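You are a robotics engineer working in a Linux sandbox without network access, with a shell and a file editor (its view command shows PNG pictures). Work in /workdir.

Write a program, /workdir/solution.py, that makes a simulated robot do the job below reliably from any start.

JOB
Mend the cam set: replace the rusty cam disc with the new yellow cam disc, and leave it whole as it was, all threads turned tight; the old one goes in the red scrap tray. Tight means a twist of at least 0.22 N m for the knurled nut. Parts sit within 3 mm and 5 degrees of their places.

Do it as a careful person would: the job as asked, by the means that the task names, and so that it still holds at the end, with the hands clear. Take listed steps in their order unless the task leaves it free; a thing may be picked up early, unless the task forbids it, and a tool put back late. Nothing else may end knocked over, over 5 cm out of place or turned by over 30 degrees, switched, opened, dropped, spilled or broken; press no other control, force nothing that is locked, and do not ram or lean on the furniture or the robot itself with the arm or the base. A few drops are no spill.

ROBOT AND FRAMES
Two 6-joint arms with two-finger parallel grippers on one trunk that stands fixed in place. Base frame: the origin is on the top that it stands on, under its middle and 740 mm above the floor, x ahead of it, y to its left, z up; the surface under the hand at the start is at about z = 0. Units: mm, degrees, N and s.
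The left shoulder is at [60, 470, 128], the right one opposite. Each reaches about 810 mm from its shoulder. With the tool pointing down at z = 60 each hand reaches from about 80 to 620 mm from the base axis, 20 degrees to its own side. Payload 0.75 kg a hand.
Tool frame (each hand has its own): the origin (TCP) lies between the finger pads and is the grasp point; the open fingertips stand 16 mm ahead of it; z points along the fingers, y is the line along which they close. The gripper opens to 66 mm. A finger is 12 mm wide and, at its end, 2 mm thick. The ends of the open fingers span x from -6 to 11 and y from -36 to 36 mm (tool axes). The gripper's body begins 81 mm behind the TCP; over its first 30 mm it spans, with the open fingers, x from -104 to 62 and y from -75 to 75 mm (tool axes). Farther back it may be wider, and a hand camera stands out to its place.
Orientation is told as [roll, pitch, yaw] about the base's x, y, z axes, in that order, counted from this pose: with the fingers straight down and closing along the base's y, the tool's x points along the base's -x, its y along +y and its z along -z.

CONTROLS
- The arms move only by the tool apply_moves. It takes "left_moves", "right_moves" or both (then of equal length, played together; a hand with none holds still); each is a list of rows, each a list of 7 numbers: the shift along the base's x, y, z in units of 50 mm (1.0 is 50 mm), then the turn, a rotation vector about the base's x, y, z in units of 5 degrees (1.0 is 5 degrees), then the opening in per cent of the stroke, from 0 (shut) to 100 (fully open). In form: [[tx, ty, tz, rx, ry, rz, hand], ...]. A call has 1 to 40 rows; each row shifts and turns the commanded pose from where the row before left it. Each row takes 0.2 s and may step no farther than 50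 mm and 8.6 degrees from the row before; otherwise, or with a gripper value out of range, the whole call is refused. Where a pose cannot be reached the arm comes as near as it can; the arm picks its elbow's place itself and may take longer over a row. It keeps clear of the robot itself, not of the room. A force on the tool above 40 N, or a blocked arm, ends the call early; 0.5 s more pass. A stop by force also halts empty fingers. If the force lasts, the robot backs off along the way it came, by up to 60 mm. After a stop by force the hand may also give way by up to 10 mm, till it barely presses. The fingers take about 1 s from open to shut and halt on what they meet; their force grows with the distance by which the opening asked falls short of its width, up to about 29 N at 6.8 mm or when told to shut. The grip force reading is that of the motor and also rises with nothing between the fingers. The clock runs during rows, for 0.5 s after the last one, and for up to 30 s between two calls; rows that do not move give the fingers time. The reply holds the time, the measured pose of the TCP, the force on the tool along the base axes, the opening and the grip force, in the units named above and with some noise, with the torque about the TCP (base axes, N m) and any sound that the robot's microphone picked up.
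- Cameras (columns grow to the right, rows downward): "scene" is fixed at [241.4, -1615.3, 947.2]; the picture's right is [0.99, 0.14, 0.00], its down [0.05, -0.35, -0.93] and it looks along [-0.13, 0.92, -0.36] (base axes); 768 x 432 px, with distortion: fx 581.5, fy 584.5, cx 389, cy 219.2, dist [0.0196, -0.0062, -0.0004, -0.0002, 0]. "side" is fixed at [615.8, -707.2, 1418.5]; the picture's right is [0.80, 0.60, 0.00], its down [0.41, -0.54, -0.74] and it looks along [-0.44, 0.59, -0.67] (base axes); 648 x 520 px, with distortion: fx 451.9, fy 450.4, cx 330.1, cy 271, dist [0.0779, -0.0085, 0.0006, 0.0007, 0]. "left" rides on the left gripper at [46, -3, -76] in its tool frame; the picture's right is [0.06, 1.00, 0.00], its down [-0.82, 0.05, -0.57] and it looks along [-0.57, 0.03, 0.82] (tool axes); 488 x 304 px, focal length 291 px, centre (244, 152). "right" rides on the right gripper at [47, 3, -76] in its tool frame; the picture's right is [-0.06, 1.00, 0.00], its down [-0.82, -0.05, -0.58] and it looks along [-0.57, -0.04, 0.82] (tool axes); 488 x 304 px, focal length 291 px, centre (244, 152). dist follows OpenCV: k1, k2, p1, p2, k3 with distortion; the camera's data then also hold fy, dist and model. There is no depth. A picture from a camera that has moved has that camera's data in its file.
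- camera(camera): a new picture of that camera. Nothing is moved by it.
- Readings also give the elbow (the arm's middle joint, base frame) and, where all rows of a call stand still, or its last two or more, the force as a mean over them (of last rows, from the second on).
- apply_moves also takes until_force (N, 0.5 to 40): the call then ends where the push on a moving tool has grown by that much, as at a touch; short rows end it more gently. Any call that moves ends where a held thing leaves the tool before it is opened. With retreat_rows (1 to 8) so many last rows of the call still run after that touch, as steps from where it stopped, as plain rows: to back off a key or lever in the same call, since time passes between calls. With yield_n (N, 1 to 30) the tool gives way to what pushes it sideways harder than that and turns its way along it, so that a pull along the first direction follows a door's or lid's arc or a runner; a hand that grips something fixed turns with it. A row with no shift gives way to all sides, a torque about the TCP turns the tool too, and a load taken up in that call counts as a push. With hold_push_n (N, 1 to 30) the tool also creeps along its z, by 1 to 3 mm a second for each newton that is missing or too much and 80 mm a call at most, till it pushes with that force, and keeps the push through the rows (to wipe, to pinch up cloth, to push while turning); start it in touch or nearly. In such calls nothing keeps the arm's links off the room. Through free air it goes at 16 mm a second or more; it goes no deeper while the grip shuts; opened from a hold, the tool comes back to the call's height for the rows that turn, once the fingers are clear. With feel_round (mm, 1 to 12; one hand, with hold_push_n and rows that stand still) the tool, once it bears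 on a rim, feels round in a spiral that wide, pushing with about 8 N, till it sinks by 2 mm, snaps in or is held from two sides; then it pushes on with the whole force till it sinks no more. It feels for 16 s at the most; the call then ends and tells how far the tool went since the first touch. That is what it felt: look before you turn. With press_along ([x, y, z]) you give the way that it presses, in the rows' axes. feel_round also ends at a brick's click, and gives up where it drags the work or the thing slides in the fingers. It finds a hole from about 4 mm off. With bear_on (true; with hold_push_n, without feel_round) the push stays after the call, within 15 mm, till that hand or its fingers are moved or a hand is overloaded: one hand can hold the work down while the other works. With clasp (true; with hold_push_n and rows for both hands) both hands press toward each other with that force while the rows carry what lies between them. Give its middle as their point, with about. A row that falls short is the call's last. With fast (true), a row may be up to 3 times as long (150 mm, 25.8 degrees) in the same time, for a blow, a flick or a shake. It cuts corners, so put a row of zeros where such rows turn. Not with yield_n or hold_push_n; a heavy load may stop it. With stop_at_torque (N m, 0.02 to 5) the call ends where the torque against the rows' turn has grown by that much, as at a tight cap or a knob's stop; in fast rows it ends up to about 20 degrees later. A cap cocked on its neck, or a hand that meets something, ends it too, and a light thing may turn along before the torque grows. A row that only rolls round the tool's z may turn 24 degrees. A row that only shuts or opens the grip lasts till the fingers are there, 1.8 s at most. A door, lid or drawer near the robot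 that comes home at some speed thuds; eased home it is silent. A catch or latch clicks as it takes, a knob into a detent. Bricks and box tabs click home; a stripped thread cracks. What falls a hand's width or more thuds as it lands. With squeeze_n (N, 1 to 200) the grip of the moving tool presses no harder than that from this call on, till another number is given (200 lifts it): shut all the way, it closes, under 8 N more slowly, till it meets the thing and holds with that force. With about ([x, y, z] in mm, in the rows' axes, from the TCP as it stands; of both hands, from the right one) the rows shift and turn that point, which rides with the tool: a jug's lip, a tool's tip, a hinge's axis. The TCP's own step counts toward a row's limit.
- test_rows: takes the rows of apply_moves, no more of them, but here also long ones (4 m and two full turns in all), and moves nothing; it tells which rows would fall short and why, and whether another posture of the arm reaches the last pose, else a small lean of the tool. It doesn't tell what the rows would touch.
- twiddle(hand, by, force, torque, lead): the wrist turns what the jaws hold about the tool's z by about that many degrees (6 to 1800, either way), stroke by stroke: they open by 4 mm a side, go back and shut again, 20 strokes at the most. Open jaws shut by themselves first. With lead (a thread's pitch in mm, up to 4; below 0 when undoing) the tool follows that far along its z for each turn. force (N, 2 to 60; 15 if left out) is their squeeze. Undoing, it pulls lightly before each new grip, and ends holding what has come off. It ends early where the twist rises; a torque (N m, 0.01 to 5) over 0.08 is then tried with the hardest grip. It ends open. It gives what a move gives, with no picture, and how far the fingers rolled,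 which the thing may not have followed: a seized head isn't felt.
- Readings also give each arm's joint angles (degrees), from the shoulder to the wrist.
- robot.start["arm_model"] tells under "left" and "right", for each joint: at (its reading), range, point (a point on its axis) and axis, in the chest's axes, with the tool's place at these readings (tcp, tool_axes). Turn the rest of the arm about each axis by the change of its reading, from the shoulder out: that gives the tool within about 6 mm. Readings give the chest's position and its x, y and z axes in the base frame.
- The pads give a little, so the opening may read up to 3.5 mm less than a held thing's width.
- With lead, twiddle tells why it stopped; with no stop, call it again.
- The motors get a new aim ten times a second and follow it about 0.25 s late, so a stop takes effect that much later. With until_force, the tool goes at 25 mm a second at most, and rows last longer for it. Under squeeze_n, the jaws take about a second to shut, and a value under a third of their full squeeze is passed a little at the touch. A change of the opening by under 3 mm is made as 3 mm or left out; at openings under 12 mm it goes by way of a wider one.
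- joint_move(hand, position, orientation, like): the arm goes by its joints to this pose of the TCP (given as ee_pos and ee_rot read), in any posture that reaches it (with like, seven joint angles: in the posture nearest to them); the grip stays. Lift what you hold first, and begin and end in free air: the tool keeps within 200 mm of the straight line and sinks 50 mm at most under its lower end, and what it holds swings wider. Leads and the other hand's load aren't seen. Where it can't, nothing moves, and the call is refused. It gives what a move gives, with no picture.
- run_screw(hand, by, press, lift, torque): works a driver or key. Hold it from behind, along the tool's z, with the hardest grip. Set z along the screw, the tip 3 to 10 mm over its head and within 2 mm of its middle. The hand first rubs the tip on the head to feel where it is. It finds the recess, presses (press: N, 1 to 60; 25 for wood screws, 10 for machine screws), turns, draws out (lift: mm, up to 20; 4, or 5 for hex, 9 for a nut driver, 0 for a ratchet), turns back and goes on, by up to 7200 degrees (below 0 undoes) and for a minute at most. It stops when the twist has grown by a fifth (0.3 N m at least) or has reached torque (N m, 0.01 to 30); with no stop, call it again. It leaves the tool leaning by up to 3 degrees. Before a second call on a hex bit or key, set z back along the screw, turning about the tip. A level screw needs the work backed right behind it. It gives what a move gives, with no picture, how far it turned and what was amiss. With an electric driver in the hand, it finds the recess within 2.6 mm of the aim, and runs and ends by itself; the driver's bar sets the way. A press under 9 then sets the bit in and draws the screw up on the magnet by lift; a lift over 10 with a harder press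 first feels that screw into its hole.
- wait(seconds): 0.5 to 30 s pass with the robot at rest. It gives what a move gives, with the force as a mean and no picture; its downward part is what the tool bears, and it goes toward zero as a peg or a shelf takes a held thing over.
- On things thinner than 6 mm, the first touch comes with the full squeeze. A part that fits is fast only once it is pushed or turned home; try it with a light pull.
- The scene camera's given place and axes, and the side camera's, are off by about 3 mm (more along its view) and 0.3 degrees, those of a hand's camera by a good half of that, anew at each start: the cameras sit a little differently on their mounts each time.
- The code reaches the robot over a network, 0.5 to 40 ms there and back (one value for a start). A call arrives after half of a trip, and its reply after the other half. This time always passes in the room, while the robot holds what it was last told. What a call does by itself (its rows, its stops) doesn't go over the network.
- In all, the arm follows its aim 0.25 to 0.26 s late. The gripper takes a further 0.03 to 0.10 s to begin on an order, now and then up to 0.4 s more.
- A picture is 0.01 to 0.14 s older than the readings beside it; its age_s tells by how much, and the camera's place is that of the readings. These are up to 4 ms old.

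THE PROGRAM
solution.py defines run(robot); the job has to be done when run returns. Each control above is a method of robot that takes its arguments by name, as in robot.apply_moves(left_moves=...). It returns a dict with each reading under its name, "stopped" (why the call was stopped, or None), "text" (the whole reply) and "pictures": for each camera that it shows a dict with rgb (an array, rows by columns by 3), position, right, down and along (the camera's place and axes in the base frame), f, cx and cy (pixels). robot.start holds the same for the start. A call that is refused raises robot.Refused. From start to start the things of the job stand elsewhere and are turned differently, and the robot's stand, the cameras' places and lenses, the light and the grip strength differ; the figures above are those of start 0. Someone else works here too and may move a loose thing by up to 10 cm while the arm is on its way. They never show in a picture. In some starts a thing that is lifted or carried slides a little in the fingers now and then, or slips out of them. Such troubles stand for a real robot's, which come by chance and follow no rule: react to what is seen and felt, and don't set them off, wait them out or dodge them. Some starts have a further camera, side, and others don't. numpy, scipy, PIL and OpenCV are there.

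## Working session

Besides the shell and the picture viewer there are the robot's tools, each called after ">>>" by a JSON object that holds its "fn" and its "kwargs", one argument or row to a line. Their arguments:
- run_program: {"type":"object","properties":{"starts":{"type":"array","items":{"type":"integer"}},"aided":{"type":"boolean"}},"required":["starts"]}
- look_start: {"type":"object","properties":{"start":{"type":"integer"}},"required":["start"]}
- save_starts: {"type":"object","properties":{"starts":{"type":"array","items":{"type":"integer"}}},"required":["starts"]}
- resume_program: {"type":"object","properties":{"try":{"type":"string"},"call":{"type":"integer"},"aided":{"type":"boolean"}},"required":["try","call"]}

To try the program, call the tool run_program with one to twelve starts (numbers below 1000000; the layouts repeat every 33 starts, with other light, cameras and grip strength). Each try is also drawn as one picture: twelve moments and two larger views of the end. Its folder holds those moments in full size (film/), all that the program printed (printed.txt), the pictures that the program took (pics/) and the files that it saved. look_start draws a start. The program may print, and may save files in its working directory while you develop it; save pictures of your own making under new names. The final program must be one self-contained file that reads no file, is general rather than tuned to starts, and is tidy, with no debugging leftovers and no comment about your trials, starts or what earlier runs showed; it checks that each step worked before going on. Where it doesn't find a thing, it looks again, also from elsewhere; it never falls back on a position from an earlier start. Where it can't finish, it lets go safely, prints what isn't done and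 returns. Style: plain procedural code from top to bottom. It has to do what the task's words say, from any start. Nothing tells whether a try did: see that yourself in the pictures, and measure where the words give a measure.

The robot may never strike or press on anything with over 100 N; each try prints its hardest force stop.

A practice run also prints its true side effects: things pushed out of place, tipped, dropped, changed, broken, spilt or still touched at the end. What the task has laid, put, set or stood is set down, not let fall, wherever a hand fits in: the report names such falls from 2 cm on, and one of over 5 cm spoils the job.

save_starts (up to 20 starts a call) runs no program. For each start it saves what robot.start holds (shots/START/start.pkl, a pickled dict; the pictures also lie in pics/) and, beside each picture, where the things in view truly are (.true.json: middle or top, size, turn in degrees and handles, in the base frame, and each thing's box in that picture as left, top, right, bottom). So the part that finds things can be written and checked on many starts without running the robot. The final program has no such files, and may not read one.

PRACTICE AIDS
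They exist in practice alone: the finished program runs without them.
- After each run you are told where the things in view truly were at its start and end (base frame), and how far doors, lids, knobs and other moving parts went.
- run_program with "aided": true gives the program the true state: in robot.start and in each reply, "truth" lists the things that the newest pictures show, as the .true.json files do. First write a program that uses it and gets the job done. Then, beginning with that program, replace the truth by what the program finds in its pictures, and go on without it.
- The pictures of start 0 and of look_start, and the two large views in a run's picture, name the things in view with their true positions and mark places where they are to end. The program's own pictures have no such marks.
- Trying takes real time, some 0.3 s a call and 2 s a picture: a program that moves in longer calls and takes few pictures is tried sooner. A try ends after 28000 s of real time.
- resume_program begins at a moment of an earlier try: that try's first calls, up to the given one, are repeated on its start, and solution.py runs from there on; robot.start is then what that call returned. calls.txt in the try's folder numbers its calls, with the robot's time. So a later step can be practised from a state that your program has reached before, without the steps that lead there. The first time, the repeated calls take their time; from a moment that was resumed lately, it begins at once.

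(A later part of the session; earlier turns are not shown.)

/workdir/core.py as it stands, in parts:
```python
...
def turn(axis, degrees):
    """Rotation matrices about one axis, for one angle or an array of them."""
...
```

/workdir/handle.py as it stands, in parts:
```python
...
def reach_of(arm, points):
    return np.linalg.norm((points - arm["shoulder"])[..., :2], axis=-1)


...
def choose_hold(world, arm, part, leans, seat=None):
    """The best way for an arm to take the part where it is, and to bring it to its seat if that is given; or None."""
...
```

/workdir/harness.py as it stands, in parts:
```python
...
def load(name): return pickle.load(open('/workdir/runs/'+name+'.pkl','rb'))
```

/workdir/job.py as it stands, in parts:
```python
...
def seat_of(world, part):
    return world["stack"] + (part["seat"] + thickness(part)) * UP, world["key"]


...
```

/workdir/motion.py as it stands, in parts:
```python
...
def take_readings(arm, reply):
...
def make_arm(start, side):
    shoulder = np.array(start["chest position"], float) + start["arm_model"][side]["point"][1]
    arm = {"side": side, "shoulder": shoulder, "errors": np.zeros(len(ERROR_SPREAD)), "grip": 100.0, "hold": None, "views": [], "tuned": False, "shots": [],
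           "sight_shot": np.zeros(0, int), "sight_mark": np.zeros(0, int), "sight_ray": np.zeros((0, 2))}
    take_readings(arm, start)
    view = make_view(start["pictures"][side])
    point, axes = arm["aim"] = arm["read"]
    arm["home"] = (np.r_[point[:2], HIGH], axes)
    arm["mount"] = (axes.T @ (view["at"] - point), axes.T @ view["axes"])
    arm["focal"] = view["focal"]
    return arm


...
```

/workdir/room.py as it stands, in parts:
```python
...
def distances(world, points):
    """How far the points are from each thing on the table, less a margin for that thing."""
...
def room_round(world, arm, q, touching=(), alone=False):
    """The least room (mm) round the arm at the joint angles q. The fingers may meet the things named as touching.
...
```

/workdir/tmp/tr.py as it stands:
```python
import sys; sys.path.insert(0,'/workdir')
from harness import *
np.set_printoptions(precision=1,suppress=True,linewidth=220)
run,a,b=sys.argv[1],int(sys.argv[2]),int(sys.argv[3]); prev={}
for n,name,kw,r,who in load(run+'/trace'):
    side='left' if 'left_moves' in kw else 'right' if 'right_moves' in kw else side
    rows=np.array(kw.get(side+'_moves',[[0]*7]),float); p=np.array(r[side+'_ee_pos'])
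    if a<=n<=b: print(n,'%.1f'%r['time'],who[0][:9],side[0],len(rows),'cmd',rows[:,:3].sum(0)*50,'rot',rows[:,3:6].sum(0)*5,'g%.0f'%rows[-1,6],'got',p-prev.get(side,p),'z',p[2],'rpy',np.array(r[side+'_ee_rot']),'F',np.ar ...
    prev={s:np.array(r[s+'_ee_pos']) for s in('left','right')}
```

```bash
cd /workdir && sed -n '/== 0/,/== 2/p' runs/024_start62/log.txt | grep size_up | tail -1;  sed -n '/== 8/,$p' runs/024_start62/log.txt | grep -v learn_from | cut -c1-200 | head -50
```

```text
    size_up S=[277.88 -55.54] L=[ 165.99 -280.26  153.02] T=[ 75. 110. 138.] Y=[345.  95.]
== 8 take off the rusty cam disc call 160 t=230.8
    shut_on True w=51.7 op=50.5 d=[ 0.26 -0.25 -0.27]
    feel_down f=5 h=0.2 xy=[ 0.29 -0.8 ]
    spot_part #18 rusty r14 d=[ 0.2  -1.36  0.01] yaw=0.5 tilt=0.0 q=0.90
    park right at [198.23  25.04]
== 9 put on the yellow cam disc call 173 t=248.2
    match_shape #23 yellow 0.88 [355.5 107.    8. ] yaw -135
    spot_part #24 yellow r29 d=[ 0.12  0.81 -0.01] yaw=-133.5 tilt=0.0 q=1.00
    spot_part #25 yellow r14 d=[ 0.06 -0.14 -0.01] yaw=0.8 tilt=0.0 q=0.94
    shut_on True w=51.7 op=50.3 d=[ 0.17 -1.32 -1.04]
    feel_down f=5 h=-0.8 xy=[-2.73  0.86]
    spot_part #26 yellow r14 d=[-1.75  1.04 -0.02] yaw=0.2 tilt=0.0 q=0.96
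    park left at [362.11  17.88]
    spot_part #27 yellow r14 d=[ 0.38 -0.04 -0.01] yaw=0.3 tilt=0.0 q=0.97
    shut_on True w=51.7 op=50.4 d=[-0.79  0.35 -1.21]
    feel_down f=5 h=-0.7 xy=[-1.62  1.25]
    spot_part #28 yellow r14 d=[-0.23 -0.38 -0.01] yaw=0.3 tilt=0.0 q=0.96
    park left at [363.7   19.29]
    spot_part #29 yellow r14 d=[-0.2   0.13 -0.01] yaw=0.1 tilt=0.0 q=0.97
    shut_on True w=51.7 op=50.4 d=[ 0.02 -0.52 -1.11]
    feel_down f=5 h=-1.1 xy=[-0.14 -0.27]
    spot_part #30 yellow r14 d=[ 0.47 -0.35 -0.01] yaw=-0.4 tilt=0.0 q=0.99
    park left at [362.3   16.95]
    spot_part #31 yellow r14 d=[ 0.   -0.13 -0.01] yaw=-0.1 tilt=0.0 q=0.99
    shut_on True w=51.7 op=50.4 d=[-0.08  0.53 -0.69]
    feel_down f=5 h=-0.8 xy=[ 1.81 -0.06]
    spot_part #32 yellow r14 d=[ 1.93 -0.17 -0.01] yaw=0.1 tilt=0.0 q=0.96
    park left at [365.57  21.41]
    spot_part #33 yellow r14 d=[ 0.05 -0.01 -0.01] yaw=0.4 tilt=0.0 q=0.97
    shut_on True w=51.7 op=50.3 d=[-0.06  1.05 -1.25]
    feel_down f=5 h=-1.1 xy=[1.03 0.67]
    spot_part #34 yellow r14 d=[ 1.07  0.51 -0.01] yaw=1.0 tilt=0.0 q=0.95
    park left at [366.86  20.63]
    spot_part #35 yellow r14 d=[-0.   -0.34 -0.01] yaw=0.3 tilt=0.0 q=0.99
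    shut_on True w=51.7 op=50.4 d=[ 0.54 -0.21  1.49]
    feel_down f=5 h=1.1 xy=[ 1.25 -1.38]
    spot_part #36 yellow r14 d=[ 1.37 -1.78 -0.01] yaw=0.2 tilt=0.0 q=0.98
    park left at [364.09  20.44]
    spot_part #37 yellow r14 d=[-0.02  0.22 -0.01] yaw=-0.5 tilt=0.0 q=0.96
    shut_on True w=51.7 op=50.2 d=[-0.84  2.12 -0.95]
    feel_down f=5 h=-1.1 xy=[0.25 0.55]
    spot_part #38 yellow r14 d=[ 0.58  0.82 -0.01] yaw=1.7 tilt=0.0 q=0.99
    park left at [363.7  19.3]
    spot_part #39 yellow r14 d=[-0.08 -0.14 -0.01] yaw=-0.3 tilt=0.0 q=0.98
    shut_on True w=51.7 op=50.2 d=[-0.53 -0.54 -0.9 ]
yellow cam disc: it could not be taken
    feel_down f=5 h=-1.2 xy=[-0.86  1.33]
    spot_part #40 yellow r14 d=[ 0.19  1.38 -0.01] yaw=1.0 tilt=0.0 q=0.96
    park left at [364.09  19.61]
    spot_part #41 yellow r14 d=[-0.05 -0.39 -0.02] yaw=0.2 tilt=0.0 q=0.97
```

```bash
cd /workdir && sed -n '/== 0/,/== 2/p' runs/024_start35/log.txt | grep size_up | tail -1; grep -A6 "== 8" runs/024_start35/log.txt | cut -c1-200;  sed -n '/== 17/,$p' runs/024_start35/log.txt | cut -c1-260 | head -70
```

```text
    size_up S=[122.46 -66.89] L=[-213.33   12.7   100.14] T=[ 80. 200.  96.] Y=[  30. -130.]
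== 8 take off the rusty cam disc call 166 t=236.6
    shut_on True w=51.7 op=50.2 d=[ 0.07  0.35 -0.07]
   [173 t=248.0 apply_moves] ['right hand out of reach, approached as far as the arm can: row 4 (row 4: the arm would meet the other arm; short by 26.0 mm and 5.0 degrees)'] 
   [174 t=248.8 apply_moves] ['right hand out of reach, approached as far as the arm can: row 1 (row 1: the arm would meet the other arm; short by 4.0 mm and 0.0 degrees)'] 
   [175 t=249.5 apply_moves] ['right hand out of reach, approached as far as the arm can: row 1 (row 1: the arm would meet the other arm; short by 5.0 mm and 0.0 degrees)'] 
    feel_down f=5 h=162.7 xy=[-116.14   23.79]
   [176 t=257.1 apply_moves] ['right hand out of reach, approached as far as the arm can: row 5 (row 5: joint 5 at its end (1 is at the shoulder); short by 25.0 mm and 0.0 degrees)'] 
== 17 put the rusty disc in the tray call 403 t=575.6
    learn_from left False n=25 links=0 e=[-0.   -0.06 -0.   -0.06  3.78  2.58] [-2.75 -0.15  2.08]
    learn_from left True n=21 links=13 e=[-0.    0.33 -1.76  0.48  5.    2.61] [-6.01 -1.6   1.87]
    learn_from left True n=24 links=21 e=[-0.    0.47 -1.55  0.47  4.95  2.44] [-6.15 -0.47  1.97]
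   [414 t=593.0 apply_moves] ['stops so far: 1', 'stopped in row 3 (left hand): the arm was blocked; the commanded pose is now the measured one'] 
rusty cam disc: stopped in row 3 (left hand): the arm was blocked; the commanded pose is now the measured one
   [415 t=594.6 wait] ['stops so far: 1'] 
   [416 t=595.4 apply_moves] ['left hand out of reach, approached as far as the arm can: row 1 (row 1: joint 2, 3 at its end (1 is at the shoulder); short by 35.0 mm and 7.0 degrees)', 'stops so far: 1'] 
   [417 t=596.4 wait] ['stops so far: 1'] 
    learn_from left True n=27 links=24 e=[ 0.    0.51 -1.51  0.48  4.9   2.42] [-6.03 -0.39  1.95]
   [419 t=597.3 apply_moves] ['left hand out of reach, approached as far as the arm can: row 1 (row 1: joint 2, 3 at its end (1 is at the shoulder); short by 11.0 mm and 5.0 degrees)', 'stops so far: 1'] 
   [420 t=598.4 wait] ['stops so far: 1'] 
    learn_from left True n=25 links=25 e=[ 0.    0.51 -1.47  0.48  4.87  2.4 ] [-6.02 -0.35  1.99]
   [422 t=599.3 apply_moves] ['left hand out of reach, approached as far as the arm can: row 1 (row 1: joint 2, 3 at its end (1 is at the shoulder); short by 19.0 mm and 4.0 degrees)', 'stops so far: 1'] 
   [423 t=600.3 wait] ['stops so far: 1'] 
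    learn_from left True n=25 links=25 e=[-0.    0.52 -1.44  0.48  4.84  2.4 ] [-5.99 -0.37  2.02]
   [425 t=601.3 apply_moves] ['left hand out of reach, approached as far as the arm can: row 1 (row 1: joint 2, 3 at its end (1 is at the shoulder); short by 25.0 mm and 5.0 degrees)', 'stops so far: 1'] 
   [426 t=602.3 wait] ['stops so far: 1'] 
    learn_from left True n=25 links=25 e=[ 0.    0.53 -1.44  0.49  4.83  2.4 ] [-5.97 -0.42  1.98]
   [428 t=603.3 apply_moves] ['left hand out of reach, approached as far as the arm can: row 1 (row 1: joint 2, 3 at its end (1 is at the shoulder); short by 30.0 mm and 0.0 degrees)', 'stops so far: 1'] 
   [429 t=604.3 wait] ['stops so far: 1'] 
    find_tray [ 295. -295.] 0 0.01
    find_tray [ 80. 210.] 108 0.74
   [432 t=605.6 apply_moves] ['left hand out of reach, approached as far as the arm can: row 1 (row 1: joint 2, 3 at its end (1 is at the shoulder); short by 31.0 mm and 1.0 degrees)', 'stops so far: 1'] 
   [433 t=606.6 wait] ['stops so far: 1'] 
    find_tray [ 295. -295.] 0 0.01
    find_tray [ 80. 210.] 108 0.74
rusty cam disc: the tray is not where it was
   [436 t=608.6 wait] ['stops so far: 1'] 
   [437 t=609.4 apply_moves] ['left hand out of reach, approached as far as the arm can: row 1 (row 1: joint 2, 3 at its end (1 is at the shoulder); short by 35.0 mm and 1.0 degrees)', 'stops so far: 1'] 
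   [438 t=610.4 wait] ['stops so far: 1'] 
    find_tray [ 295. -295.] 0 0.01
    find_tray [ 80. 210.] 108 0.74
   [441 t=611.6 apply_moves] ['left hand out of reach, approached as far as the arm can: row 1 (row 1: joint 2, 3 at its end (1 is at the shoulder); short by 38.0 mm and 1.0 degrees)', 'stops so far: 1'] 
   [442 t=612.7 wait] ['stops so far: 1'] 
    find_tray [ 295. -295.] 0 0.01
    find_tray [ 80. 210.] 108 0.74
rusty cam disc: the tray is not where it was
   [445 t=614.6 wait] ['stops so far: 1'] 
   [446 t=615.4 apply_moves] ['left hand out of reach, approached as far as the arm can: row 1 (row 1: joint 2, 3 at its end (1 is at the shoulder); short by 36.0 mm and 1.0 degrees)', 'stops so far: 1'] 
   [447 t=616.5 wait] ['stops so far: 1'] 
    find_tray [ 295. -295.] 0 0.01
    find_tray [ 80. 210.] 108 0.74
   [450 t=617.7 apply_moves] ['left hand out of reach, approached as far as the arm can: row 1 (row 1: joint 2, 3 at its end (1 is at the shoulder); short by 38.0 mm and 1.0 degrees)', 'stops so far: 1'] 
   [451 t=618.7 wait] ['stops so far: 1'] 
    find_tray [ 295. -295.] 0 0.01
    find_tray [ 80. 210.] 108 0.74
rusty cam disc: the tray is not where it was
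   [454 t=620.7 wait] ['stops so far: 1'] 
   [455 t=621.5 apply_moves] ['left hand out of reach, approached as far as the arm can: row 1 (row 1: joint 2, 3 at its end (1 is at the shoulder); short by 36.0 mm and 1.0 degrees)', 'stops so far: 1'] 
   [456 t=622.5 wait] ['stops so far: 1'] 
    find_tray [ 295. -295.] 0 0.01
    find_tray [ 80. 210.] 108 0.74
   [459 t=623.8 apply_moves] ['left hand out of reach, approached as far as the arm can: row 1 (row 1: joint 2, 3 at its end (1 is at the shoulder); short by 36.0 mm and 1.0 degrees)', 'stops so far: 1'] 
   [460 t=624.8 wait] ['stops so far: 1'] 
    find_tray [ 295. -295.] 0 0.01
    find_tray [ 80. 210.] 108 0.74
rusty cam disc: the tray is not where it was
   [463 t=626.8 wait] ['stops so far: 1'] 
   [464 t=627.6 apply_moves] ['left hand out of reach, approached as far as the arm can: row 1 (row 1: joint 2, 3 at its end (1 is at the shoulder); short by 35.0 mm and 1.0 degrees)', 'stops so far: 1'] 
   [465 t=628.6 wait] ['stops so far: 1'] 
    find_tray [ 295. -295.] 0 0.01
    find_tray [ 80. 210.] 108 0.74
   [468 t=629.9 apply_moves] ['left hand out of reach, approached as far as the arm can: row 1 (row 1: joint 2, 3 at its end (1 is at the shoulder); short by 37.0 mm and 1.0 degrees)', 'stops so far: 1'] 
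   [469 t=630.9 wait] ['stops so far: 1'] 
    find_tray [ 295. -295.] 0 0.01
    find_tray [ 80. 210.] 108 0.74
rusty cam disc: the tray is not where it was
   [472 t=632.8 wait] ['stops so far: 1'] 
   [473 t=633.6 apply_moves] ['left hand out of reach, approached as far as the arm can: row 1 (row 1: joint 2, 3 at its end (1 is at the shoulder); short by 36.0 mm and 1.0 degrees)', 'stops so far: 1'] 
```

```bash
cd /workdir && python tmp/tr.py 024_start35 404 419 | cut -c1-220; python - <<'E'
import sys; sys.path.insert(0,'/workdir')
from harness import *
from job import *
tr=load('024_start35/trace'); w,n=load('024_start35/step17')
print([ (a['side'],a['home'][0]) for a in w['arms']], w['parts'][6]['centre'])
for n,name,kw,r,who in tr:
    if 405<=n<=419:
        for a in w['arms']: take_readings(a,r)
        L,R=w['arms']
        print(n,who[:3],L['read'][0],L['q'],r['left_joint angles'], room_round(w,L,L['q']))
print(tr[[t[0] for t in tr].index(414)][3]['text'])
import pickle
s=pickle.load(open('shots/2/start.pkl','rb'))
print(s['arm_model']['left'])
E
```

```text
404 582.1 follow r 30 cmd [ 167.7 -238.6  147.6] rot [  -3.1    6.8 -210. ] g70 got [ 167.  -232.6  160.1] z 310.9 rpy [-0.4  1.9  0.8] F [4.2 2.6 2.4] op 46.7 0.0  LIM
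405 584.9 follow l 11 cmd [ -24.2 -181.3 -180.2] rot [-19.3 -45.4 -51.6] g100 got [ -15.1 -203.1 -167.6] z 123.5 rpy [  1.3 -33.9 -54.5] F [ 1.6 -7.8  4. ] op 65.9 0.2  LIM
406 586.0 look l 1 cmd [0. 0. 0.] rot [0. 0. 0.] g0 got [ 0.  -0.1  0. ] z 123.5 rpy [  1.3 -33.9 -54.5] F [ 1.7 -6.9  5.1] op 65.9 0.0  
408 587.9 follow l 5 cmd [ 51.2  -5.  -41.9] rot [-14.2  -5.2 -18.8] g100 got [ 47.1 -11.2 -19.4] z 104.1 rpy [ -6.7 -40.5 -76.7] F [-0.7  1.2  1.8] op 65.9 0.1  LIM
409 588.9 look l 1 cmd [0. 0. 0.] rot [0. 0. 0.] g0 got [-0.1  0.   0.1] z 104.2 rpy [ -6.8 -40.5 -76.7] F [0.  1.7 1.2] op 65.9 0.1  
411 590.2 follow l 2 cmd [  2.8  10.  -36.3] rot [-6.4 -4.6  9.3] g100 got [14.2  1.6 -0.1] z 104.1 rpy [ -3.6 -40.7 -75.2] F [-0.7  2.5  1.5] op 65.9 0.0  LIM
412 591.2 look l 1 cmd [0. 0. 0.] rot [0. 0. 0.] g0 got [0. 0. 0.] z 104.1 rpy [ -3.6 -40.7 -75.2] F [0.4 1.5 2.4] op 65.9 0.0  
414 593.0 follow l 3 cmd [ 26.2 100.5  -9.9] rot [-4.5 -4.  -7.3] g100 got [ 0.4 -0.5  0.7] z 104.8 rpy [ -3.6 -40.9 -75.1] F [-1.2  4.5 -1.5] op 65.9 0.0 S LIM
415 594.6 recover l 1 cmd [0. 0. 0.] rot [0. 0. 0.] g0 got [ 0.  -0.1  0. ] z 104.8 rpy [ -3.6 -40.9 -75.1] F [-2.9  4.8 -1.8] op 65.9 0.0  
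416 595.4 follow l 3 cmd [23.8 70.5 13.5] rot [-7.3 -5.  -7.6] g100 got [0. 0. 0.] z 104.8 rpy [ -3.6 -40.9 -75.1] F [-3.2  5.4 -1.3] op 65.9 0.0  LIM
417 596.4 look l 1 cmd [0. 0. 0.] rot [0. 0. 0.] g0 got [0. 0. 0.] z 104.8 rpy [ -3.6 -40.9 -75.1] F [-2.8  4.8 -0.7] op 65.9 0.0  
419 597.3 follow l 4 cmd [-49.7  -5.7 -40.1] rot [-6.4 -1.3 17.9] g100 got [0. 0. 0.] z 104.8 rpy [ -3.6 -40.9 -75.1] F [-1.5  5.3 -2.2] op 65.9 0.0  LIM
[('left', array([287. ,  32.6, 310. ])), ('right', array([ 292.4, -299.8,  310. ]))] [ 345.16 -278.32    8.02]
405 ['follow', 'travel', 'look_at'] [ 275.1 -181.1  123.5] [-75.4   58.41  20.99  13.6   69.42 -22.53] [75.4, 67.8, 0.0, 2.1, -12.9, 78.7, 20.1] 1.3651203034297907
406 ['look', 'look_at', 'study'] [ 275.1 -181.2  123.5] [-75.4   58.52  20.78  13.59  69.53 -22.51] [75.4, 67.8, 0.0, 2.1, -12.9, 78.7, 20.1] 1.2832385187968782
408 ['follow', 'travel', 'look_at'] [ 322.2 -192.4  104.1] [-64.36  61.18  22.14 -17.06  59.12  18.61] [64.3, 71.5, 0.0, 1.3, 15.7, 69.3, -15.4] 24.445204261310906
409 ['look', 'look_at', 'study'] [ 322.1 -192.4  104.2] [-64.34  61.25  22.   -17.17  59.23  18.67] [64.3, 71.5, 0.0, 1.3, 15.7, 69.3, -15.4] 24.432958200467567
411 ['follow', 'travel', 'look_at'] [ 336.3 -190.8  104.1] [-64.38  61.44  21.57 -12.53  57.95  15.05] [64.4, 71.5, 0.0, 1.3, 11.4, 68.0, -12.7] 28.541205343039778
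412 ['look', 'look_at', 'study'] [ 336.3 -190.8  104.1] [-64.38  61.44  21.57 -12.53  57.95  15.05] [64.4, 71.5, 0.0, 1.3, 11.4, 68.0, -12.7] 28.541205343039778
414 ['follow', 'travel', 'look_at'] [ 336.7 -191.3  104.8] [-64.37  61.52  21.37 -12.5   57.85  14.96] [64.4, 71.5, 0.0, 1.3, 11.4, 67.8, -12.7] 28.68114122391964
415 ['recover', 'persist', 'main'] [ 336.7 -191.4  104.8] [-64.38  61.62  21.18 -12.49  57.94  14.93] [64.4, 71.5, 0.0, 1.3, 11.4, 67.8, -12.7] 28.61507828424864
416 ['follow', 'travel', 'look_at'] [ 336.7 -191.4  104.8] [-64.38  61.62  21.18 -12.49  57.94  14.93] [64.4, 71.5, 0.0, 1.3, 11.4, 67.8, -12.7] 28.61507828424864
417 ['look', 'look_at', 'study'] [ 336.7 -191.4  104.8] [-64.38  61.62  21.18 -12.49  57.94  14.93] [64.4, 71.5, 0.0, 1.3, 11.4, 67.8, -12.7] 28.61507828424864
419 ['follow', 'travel', 'look_at'] [ 336.7 -191.4  104.8] [-64.38  61.62  21.18 -12.49  57.94  14.93] [64.4, 71.5, 0.0, 1.3, 11.4, 67.8, -12.7] 28.61507828424864
time: 593.0
left_ee_pos: [336.7, -191.3, 104.8]
left_ee_rot: [-3.6, -40.9, -75.1]
left_contact_force: [-1.2, 4.5, -1.5]
left_moment: [0.07, 0.0, 0.03]
left_opening: 65.9
left_grip_force: 0.0
left_joint angles: [64.4, 71.5, 0.0, 1.3, 11.4, 67.8, -12.7]
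left_elbow: [191.2, 196.2, 167.0]
right_ee_pos: [283.6, -300.1, 311.1]
right_ee_rot: [-0.6, 2.2, 0.7]
right_contact_force: [-1.5, -1.6, -2.0]
right_moment: [0.05, -0.07, 0.01]
right_opening: 46.7
right_grip_force: 0.0
right_joint angles: [36.6, -11.6, 0.0, 86.8, 0.9, 106.9, 36.1]
right_elbow: [58.0, -470.9, 434.1]
left joints allow a turn about the tool's z of: [0.0, 0.0]
chest position: [0.1, 0.0, 128.0]
chest axes: [[1.0, 0.0, 0.0], [0.0, 1.0, 0.0], [0.0, 0.0, 1.0]]
stops so far: 1
stopped in row 3 (left hand): the arm was blocked; the commanded pose is now the measured one
{'at': [0.4, -3.63, 0.01, 89.13, -0.1, 95.78, 0.22], 'range': [[-175.0, 175.0], [-104.0, 70.0], [0.0, 0.0], [2.0, 178.0], [-175.0, 175.0], [-105.0, 126.0], [-175.0, 175.0]], 'point': [[60.0, 470.0, -48.0], [60.0, 470.0, 0.0], [60.0, 470.0, 0.0], [100.5, 469.7, 303.2], [299.8, 468.3, 318.9], [399.5, 467.6, 326.7], [397.2, 467.8, 222.0]], 'axis': [[0.0, 0.0, -1.0], [0.007, 1.0, 0.0], [0.0, 0.0, 0.0], [0.007, 1.0, 0.0], [-0.9969, 0.007, -0.0783], [0.0069, 1.0, 0.0017], [0.0224, -0.0018, 0.9997]], 'slides': [False, False, False, False, False, False, False], 'tcp': [395.1, 468.0, 127.0], 'tool_axes': [[-0.9998, 0.0022, 0.0216], [0.0022, 1.0, 0.0018], [-0.0216, 0.0018, -0.9998]]}
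```

```bash
cd /workdir && cat tmp/plan.py; cat tmp/lay.py; cat tmp/sub.py; python - <<'E'
import pickle,numpy as np
np.set_printoptions(precision=0,suppress=True,linewidth=200)
for s in range(33):
    d=pickle.load(open(f'shots/{s}/start.pkl','rb'))
    print(s,np.array(d['left_ee_pos']),np.array(d['left_ee_rot']),np.array(d['right_ee_pos']),np.array(d['right_ee_rot']))
E
```

```text
import sys,pickle,time; sys.path.insert(0,'/workdir'); sys.path.insert(0,'/workdir/tmp')
from job import *; from lay import layout
np.set_printoptions(precision=0,suppress=True,linewidth=220)
from top import top
IM=[]
LL=pickle.load(open('tmp/leaf.pkl','rb'))
def jump(w,arm,p,R,notes,tag):
    q=joints_for(arm,p,R)
    t0=time.time()
    for k,(sp,m) in enumerate(((1,14),(50,14),(110,7),(0,0))):
        if k==3: notes.append('NOROUTE:'+tag); break
        r=plan_route(w,arm,q,sp,m)
        if r is not None: break
    if k==2 or time.time()-t0>3: notes.append('%s L%d %.0fs'%(tag,k,time.time()-t0))
    arm['q']=q
def home(w,arm):
    for o in w['arms']:
        if o is not arm: o['q']=joints_for(o,*o['home'])
def parkit(w,arm,taker,notes):
    part=arm['hold']['part']; P=parking_poses(w,arm,taker)
    if not P: notes.append('NOPARK:'+part['name']); part.update(held=False,centre=np.array([900,900,8.])); arm['hold']=None; return
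    p,R=tool_for(arm['hold'],*P[0]); jump(w,arm,p+24*UP,R,notes,'park '+part['kind']); part.update(held=False,centre=P[0][0],axes=P[0][1]); arm['hold']=None; arm['q']=joints_for(arm,vantage(p,R),R)
def get(w,arm,part,seat,notes):
    for _ in range(3):
        direct=choose_hold(w,arm,part,[0],seat)
        ways=[] if direct else [(o,h) for o in w['arms'] for h in [choose_hold(w,o,part,[0,-12,-24,-36])] if h]
        if not direct and not ways: notes.append('NOHOLD:'+part['name']); return False
        t,h=(arm,direct) if direct else min(ways,key=lambda x:x[1]['cost']-40*(x[0] is arm))
        p,R=tool_for(h,part['centre'],part['axes']); home(w,t); jump(w,t,vantage(p,R),R,notes,'pick '+part['kind']); t['hold']=h; part['held']=True
        if direct: return True
        notes.append('relay %s by %s lean %.0f'%(part['kind'],t['side'],np.degrees(np.arccos(-R[2,2])))); parkit(w,t,arm,notes)
    notes.append('LOOP'); return False
for s in (map(int,sys.argv[1:]) if sys.argv[1:] else range(33)):
    t0=time.time(); st=pickle.load(open(f'shots/{s}/start.pkl','rb')); T=layout(s); g=lambda n:np.r_[T[n].get('centre',T[n].get('top'))[:2],0.]
    w=make_world(st); w['stack']=g('knurled nut'); w['key']=turn(2,T['scrap']['yaw']); w['tray']=g('scrap')+T['scrap']['yaw']*UP; w['leaflet']=LL[s]
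    Y=w['parts'][-1]; yy=T['yellow cam disc']['yaw']; Y.update(centre=g('yellow cam disc')+8*UP-turn(2,yy)@[6.5,0,0],axes=turn(2,yy),sure=True)
    for p in w['parts'][:-1]: p['centre'],p['axes']=seat_of(w,p)
    bare=np.zeros(AREA.shape[:2],bool)
    for c,pic in st['pictures'].items():
        v=make_view(pic); bare|=read_map(v,table_mask(v['rgb']),AREA)>0.5
    bare=cv2.morphologyEx(bare.astype(np.uint8),cv2.MORPH_CLOSE,np.ones((21,21),np.uint8)); w['bare']=5*cv2.distanceTransform(np.pad(bare,1),cv2.DIST_L2,5)[1:-1,1:-1]
    for a in w['arms']: a['q']=joints_for(a,*a['home'])
    arm=w['worker']=max(w['arms'],key=lambda arm: min(np.ptp(stroke_range(w, arm)), 200) - reach_of(arm, w["stack"]) - 0.3 * reach_of(arm, Y["centre"]))
    notes=[]; rng=stroke_range(w,arm); rooms=[]
    for p in w['parts'][:-1]:
        h=choose_hold(w,arm,p,[0])
        if not h: notes.append('NOHOLD off:'+p['name']); break
        pt,R=tool_for(h,p['centre'],p['axes']); rooms.append(float(clearance(w,arm,joints_for(arm,pt,R),('stack',)))); jump(w,arm,pt+(CLEAR-p['seat'])*UP,R,notes,'off '+p['kind']); arm['hold']=h; p.update(held=True,on_shaft=False)
        parkit(w,arm,arm,notes)
    else:
        far=max(np.linalg.norm((p['centre']-w['stack'])[:2]) for p in w['parts'][:-1])
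        for p in [Y]+w['parts'][-3::-1]:
            seat=seat_of(w,p)
            if not get(w,arm,p,seat,notes): break
            jump(w,arm,*tool_for(arm['hold'],seat[0]+(CLEAR-p['seat'])*UP,seat[1]),notes,'on '+p['kind']); arm['hold']=None; p.update(held=False,on_shaft=True,centre=seat[0])
        a=tray_arm(w); r0=dict(w['parts'][-2])
        if get(w,a,w['parts'][-2],None,notes):
            tools=tool_axes(w['tray'][2]+np.arange(0,360,15)); pts=w['tray']*[1,1,0]+12*UP-tools@a['hold']['centre']
            room=np.minimum(clearance(w,a,joints_for(a,pts,tools),('table','tray')),clearance(w,a,joints_for(a,pts+50*UP,tools))); notes.append('tray %s %d'%(a['side'],np.sum(room>2)))
    IM.append(top(w,str(s),[r0])); print(s,arm['side'],'stroke',np.ptp(rng),'room %.0f'%min(rooms),'far %.0f'%far,notes,'%.0fs'%(time.time()-t0),flush=True)
IM=IM[:8]
while len(IM)%4: IM.append(0*IM[0])
cv2.imwrite('tmp/o.png',np.vstack([np.hstack(IM[i:i+4]) for i in range(0,len(IM),4)]))
import json,glob,numpy as np,pickle
def layout(s):
    T={}
    for f in sorted(glob.glob(f'/workdir/shots/{s}/pics/*.true.json')):
        for t in json.load(open(f))['things']: T.setdefault(t['name'],t)
    return T
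if __name__=='__main__':
  for s in range(33):
    T=layout(s); g=lambda n:np.array(T[n].get('centre',T[n].get('top'))[:2]) if n in T else np.array([np.nan]*2)
    S=g('knurled nut'); S=S if S[0]==S[0] else g('thrust collar'); yaw=[T[k]['yaw'] for k in T if k in('red cam disc','green cam disc','blue cam disc','scrap')]
    d=lambda p:' '.join('%4.0f'%np.hypot(*(p-[60,y])) for y in (470,-470))
    print('%2d S'%s,S,'yaw',yaw[:1],'|',d(S),'| tray',g('scrap'),d(g('scrap')),'| Y',g('yellow cam disc'),d(g('yellow cam disc')),'| L',g('leaflet'),T.get('leaflet',{}).get('yaw'))
def sub(f,*pairs):
    s=open('/workdir/'+f).read()
    for a,b in pairs:
        assert s.count(a)==1,(f,a,s.count(a)); s=s.replace(a,b)
    open('/workdir/'+f,'w').write(s)
0 [395. 470. 256.] [0. 1. 0.] [ 286. -406.  264.] [-0.  1.  0.]
1 [300. 469. 324.] [ 0.  1. -0.] [ 312. -407.  332.] [-0.  1.  0.]
2 [395. 468. 255.] [ 0.  1. -0.] [ 410. -372.  262.] [-0.  1.  0.]
3 [300. 469. 324.] [ 0.  1. -0.] [ 313. -446.  346.] [ 0.  1. -0.]
4 [300. 470. 323.] [ 0.  1. -0.] [ 273. -401.  366.] [-0.  1.  0.]
5 [286.  40. 260.] [ 1.  1. -0.] [ 339. -244.  262.] [-1.  1.  0.]
6 [300. 470. 323.] [0. 1. 0.] [ 287. -305.  353.] [-1.  1.  0.]
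7 [300. 470. 313.] [-0.  1. -0.] [ 358. -393.  319.] [-0.  1.  0.]
8 [396. 468. 285.] [0. 1. 0.] [ 321. -409.  291.] [-0.  1.  0.]
9 [396. 469. 290.] [ 0.  1. -0.] [ 387. -443.  298.] [-0.  1.  0.]
10 [281.  65. 286.] [ 1.  1. -0.] [ 310. -169.  261.] [-1.  1.  0.]
11 [300. 471. 310.] [-0.  1. -0.] [ 361. -400.  316.] [-0.  1.  0.]
12 [328. 131. 261.] [ 1.  1. -0.] [ 298. -189.  262.] [-1.  1.  0.]
13 [298. 191. 262.] [ 1.  1. -0.] [280. -69. 296.] [-1.  1.  0.]
14 [320. 150. 261.] [ 1.  1. -0.] [ 312. -166.  290.] [-1.  1.  0.]
15 [300. 471. 324.] [-0.  1. -0.] [ 292. -410.  339.] [-0.  1.  0.]
16 [300. 471. 323.] [0. 1. 0.] [ 272. -319.  365.] [-1.  1.  0.]
17 [395. 469. 255.] [0. 1. 0.] [ 336. -476.  263.] [-0.  1.  0.]
18 [300. 469. 324.] [0. 1. 0.] [ 232. -349.  386.] [-0.  1.  0.]
19 [312. 167. 261.] [ 1.  1. -0.] [ 326. -132.  261.] [-1.  1.  0.]
20 [305. 178. 294.] [ 1.  1. -0.] [ 335. -109.  261.] [-1.  1.  0.]
21 [312. 168. 262.] [ 1.  1. -0.] [ 319. -151.  261.] [-1.  1.  0.]
22 [284.  49. 260.] [ 1.  1. -0.] [ 350. -364.  297.] [-0.  1.  0.]
23 [396. 472. 290.] [-0.  1.  0.] [ 391. -441.  296.] [0. 1. 0.]
24 [328. 132. 261.] [ 1.  1. -0.] [ 322. -143.  261.] [-1.  1.  0.]
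25 [331. 256. 282.] [ 1.  1. -0.] [284. -45. 260.] [-1.  1.  1.]
26 [284.  48. 260.] [ 1.  1. -0.] [ 298. -190.  262.] [-1.  1.  0.]
27 [325. 139. 261.] [ 1.  1. -0.] [271. -96. 287.] [-1.  1.  0.]
28 [345.  78. 260.] [ 1.  1. -0.] [ 313. -162.  262.] [-1.  1.  0.]
29 [312. 167. 262.] [ 1.  1. -0.] [ 319. -150.  261.] [-1.  1. -0.]
30 [334. 117. 261.] [ 1.  1. -0.] [ 300. -186.  262.] [-1.  1. -0.]
31 [339.  98. 260.] [ 1.  1. -0.] [ 328. -126.  261.] [-1.  1.  0.]
32 [300. 469. 323.] [ 0.  1. -0.] [ 338. -386.  333.] [-0.  1. -0.]
```

```bash
cd /workdir && cat tmp/top.py; cat > tmp/r62.py <<'E'
import sys,time; sys.path.insert(0,'/workdir'); sys.path.insert(0,'/workdir/tmp')
from harness import *
from job import *; from top import top
w,n=load('024_start62/end')
Y=w['parts'][-1]; R=w['worker']; L=w['arms'][0]
print(Y, L['hold'])
print([(p['kind'],p['centre'][:2]) for p in w['parts']])
seat=seat_of(w,Y)
t0=time.time(); n=0
ys=range(140,-330,-20)
for x in range(120,640,20):
    row=''
    for y in ys:
        c=np.array([x,y,8.])
        room=min(distances(w,c).values())-36
        if room<14: row+=' #'; continue
        k=0
        for yaw in (0,90,180,270):
            P=dict(Y,centre=c,axes=turn(2,yaw),held=False); n+=1
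            k+=choose_hold(dict(w,parts=w['parts'][:-1]+[P]),R,P,[0],seat) is not None
        row+=(' ' if reach_of(L,c)>560 else '+')+str(k)
    print(x,row)
print((time.time()-t0)/n)
E
python tmp/r62.py
```

```text
import sys; sys.path.insert(0,'/workdir')
from job import *
def top(w,label='',marks=()):
    im=np.clip(w['bare']*2,0,120).astype(np.uint8); im=cv2.cvtColor(im+60*(w['bare']>0).astype(np.uint8),cv2.COLOR_GRAY2BGR); im=cv2.resize(im,None,fx=2,fy=2,interpolation=0)
    px=lambda p:tuple(np.round((np.array(p[:2])-[AREA_X[0],AREA_Y[0]])/2.5).astype(int))
    def box(pose,hx,y0,y1,col):
        c=np.array([(-hx,y0,0),(hx,y0,0),(hx,y1,0),(-hx,y1,0)])@turn(2,pose[2]).T+pose*[1,1,0]; cv2.polylines(im,[np.array([px(p) for p in c])],True,col,1)
    box(w['leaflet'],210,-97,97,(255,255,255)); box(w['leaflet'],210,53,53,(255,255,255)); box(w['tray'],75,-60,60,(0,0,255))
    cv2.circle(im,px(w['stack']),20,(0,255,0),2); cv2.circle(im,px([0,0]),19,(255,0,0),2)
    for a in w['arms']: cv2.circle(im,px(a['shoulder']),40,(255,200,0),2 if a is w['worker'] else 1); cv2.circle(im,px(a['shoulder']),int(560/2.5),(120,90,0),1)
    for p in list(w['parts'])+list(marks): cv2.circle(im,px(p['centre']),int(radius_of(p['kind'])/2.5),{'yellow':(0,255,255),'rusty':(0,100,200)}.get(p['kind'],(255,0,255)),2)
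    im=np.ascontiguousarray(im[::-1][30:-30,60:]); cv2.putText(im,label,(5,20),0,0.7,(0,255,255),2); return im
{'name': 'yellow cam disc', 'kind': 'yellow', 'seat': 48, 'on_shaft': False, 'sure': True, 'held': False, 'slipped': False, 'centre': array([258.02, 110.49,   7.99]), 'axes': array([[-0.97,  0.26, -0.  ],
       [-0.26, -0.97, -0.  ],
       [-0.  , -0.  ,  1.  ]])} None
[('nut', array([ 328.18, -173.15])), ('collar', array([153.36, -54.56])), ('red', array([ 422.07, -191.24])), ('spacer', array([ 376.29, -114.03])), ('green', array([ 482.84, -281.05])), ('spacer', array([ 192.54, -114.07])), ('rusty', array([195.2 ,  18.64])), ('yellow', array([258.02, 110.49]))]
120  # # # # # # # # # # # # # # # # # # # # # # # #
140  # # # # # # # # # # # # # # # # # # # # # # # #
160  # # # # # # # # # # # # # # # # # # # # # # # #
180  # # # # # # # # # # # # # # # # # # # # # # # #
200  # # # # # # # # # # # # # # # # # # # # # # # #
220  # # # # # # # # # # # # # # # # # # # # # # # #
240  # # # # # # # # # # # # # # # # # # # # # # # #
260  # # # # # # # # # # # # # # # # # # # # # # # #
280  # # # # # # # # # # # # # # # # # # # # # # # #
300  # # # # # # # # # # # # # # # # # # # # # # # #
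320  # # # # #+0 # # # # # # # # # # # # # # # # # #
340 +0+0+0+0+0+0 # # # # # # # # # # # # # # # # # #
360 +0+0+0+0+0+0+0 # # # # # # # # # # # # # # # # #
380 +0+0+0+0+0+0+0 0 0 # # # # # # # # # # # # # # #
400 +0+0+0+0+0+0 0 0 0 0 # # # # # # # # # # # # # #
420 +0+0+0+0+0 0 0 0 0 0 0 # # # # # # # # # # # # #
440 +0+0+0+0+0 0 0 0 0 0 0 0 2 # # # # # # # # # # #
460 +0+0+0+0 0 0 0 0 0 0 0 0 0 2 # # # # # # # # # #
480 +0+0+0 0 0 0 0 0 0 0 0 0 0 0 # # # # # # # # # #
500 +0 0 0 0 0 0 0 0 0 0 0 0 0 0 0 2 # # # # # # # #
520  0 0 0 0 0 0 0 0 0 0 0 0 0 0 0 0 2 4 # # # # # #
540  0 0 0 0 0 0 0 0 0 0 0 0 0 0 0 0 0 0 2 # # # # #
560  0 0 0 0 0 0 0 0 0 0 0 0 0 0 0 0 0 0 0 1 1 # 3 4
580  0 0 0 0 0 0 0 0 0 0 0 0 0 0 0 0 0 0 0 0 0 0 0 0
600  0 0 0 0 0 0 0 0 0 0 0 0 0 0 0 0 0 0 0 0 0 0 0 0
620  0 0 0 0 0 0 0 0 0 0 0 0 0 0 0 0 0 0 0 0 0 0 0 0
0.01770984512541939
```

```bash
cd /workdir && cat > tmp/r62b.py <<'E'
import sys,time; sys.path.insert(0,'/workdir'); sys.path.insert(0,'/workdir/tmp')
from harness import *
from job import *; from top import top
w,n=load('024_start62/end')
cv2.imwrite('tmp/o.png',cv2.resize(top(w,'62'),None,fx=1.5,fy=1.5))
E
python tmp/r62b.py
```

```text
(no output)
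```

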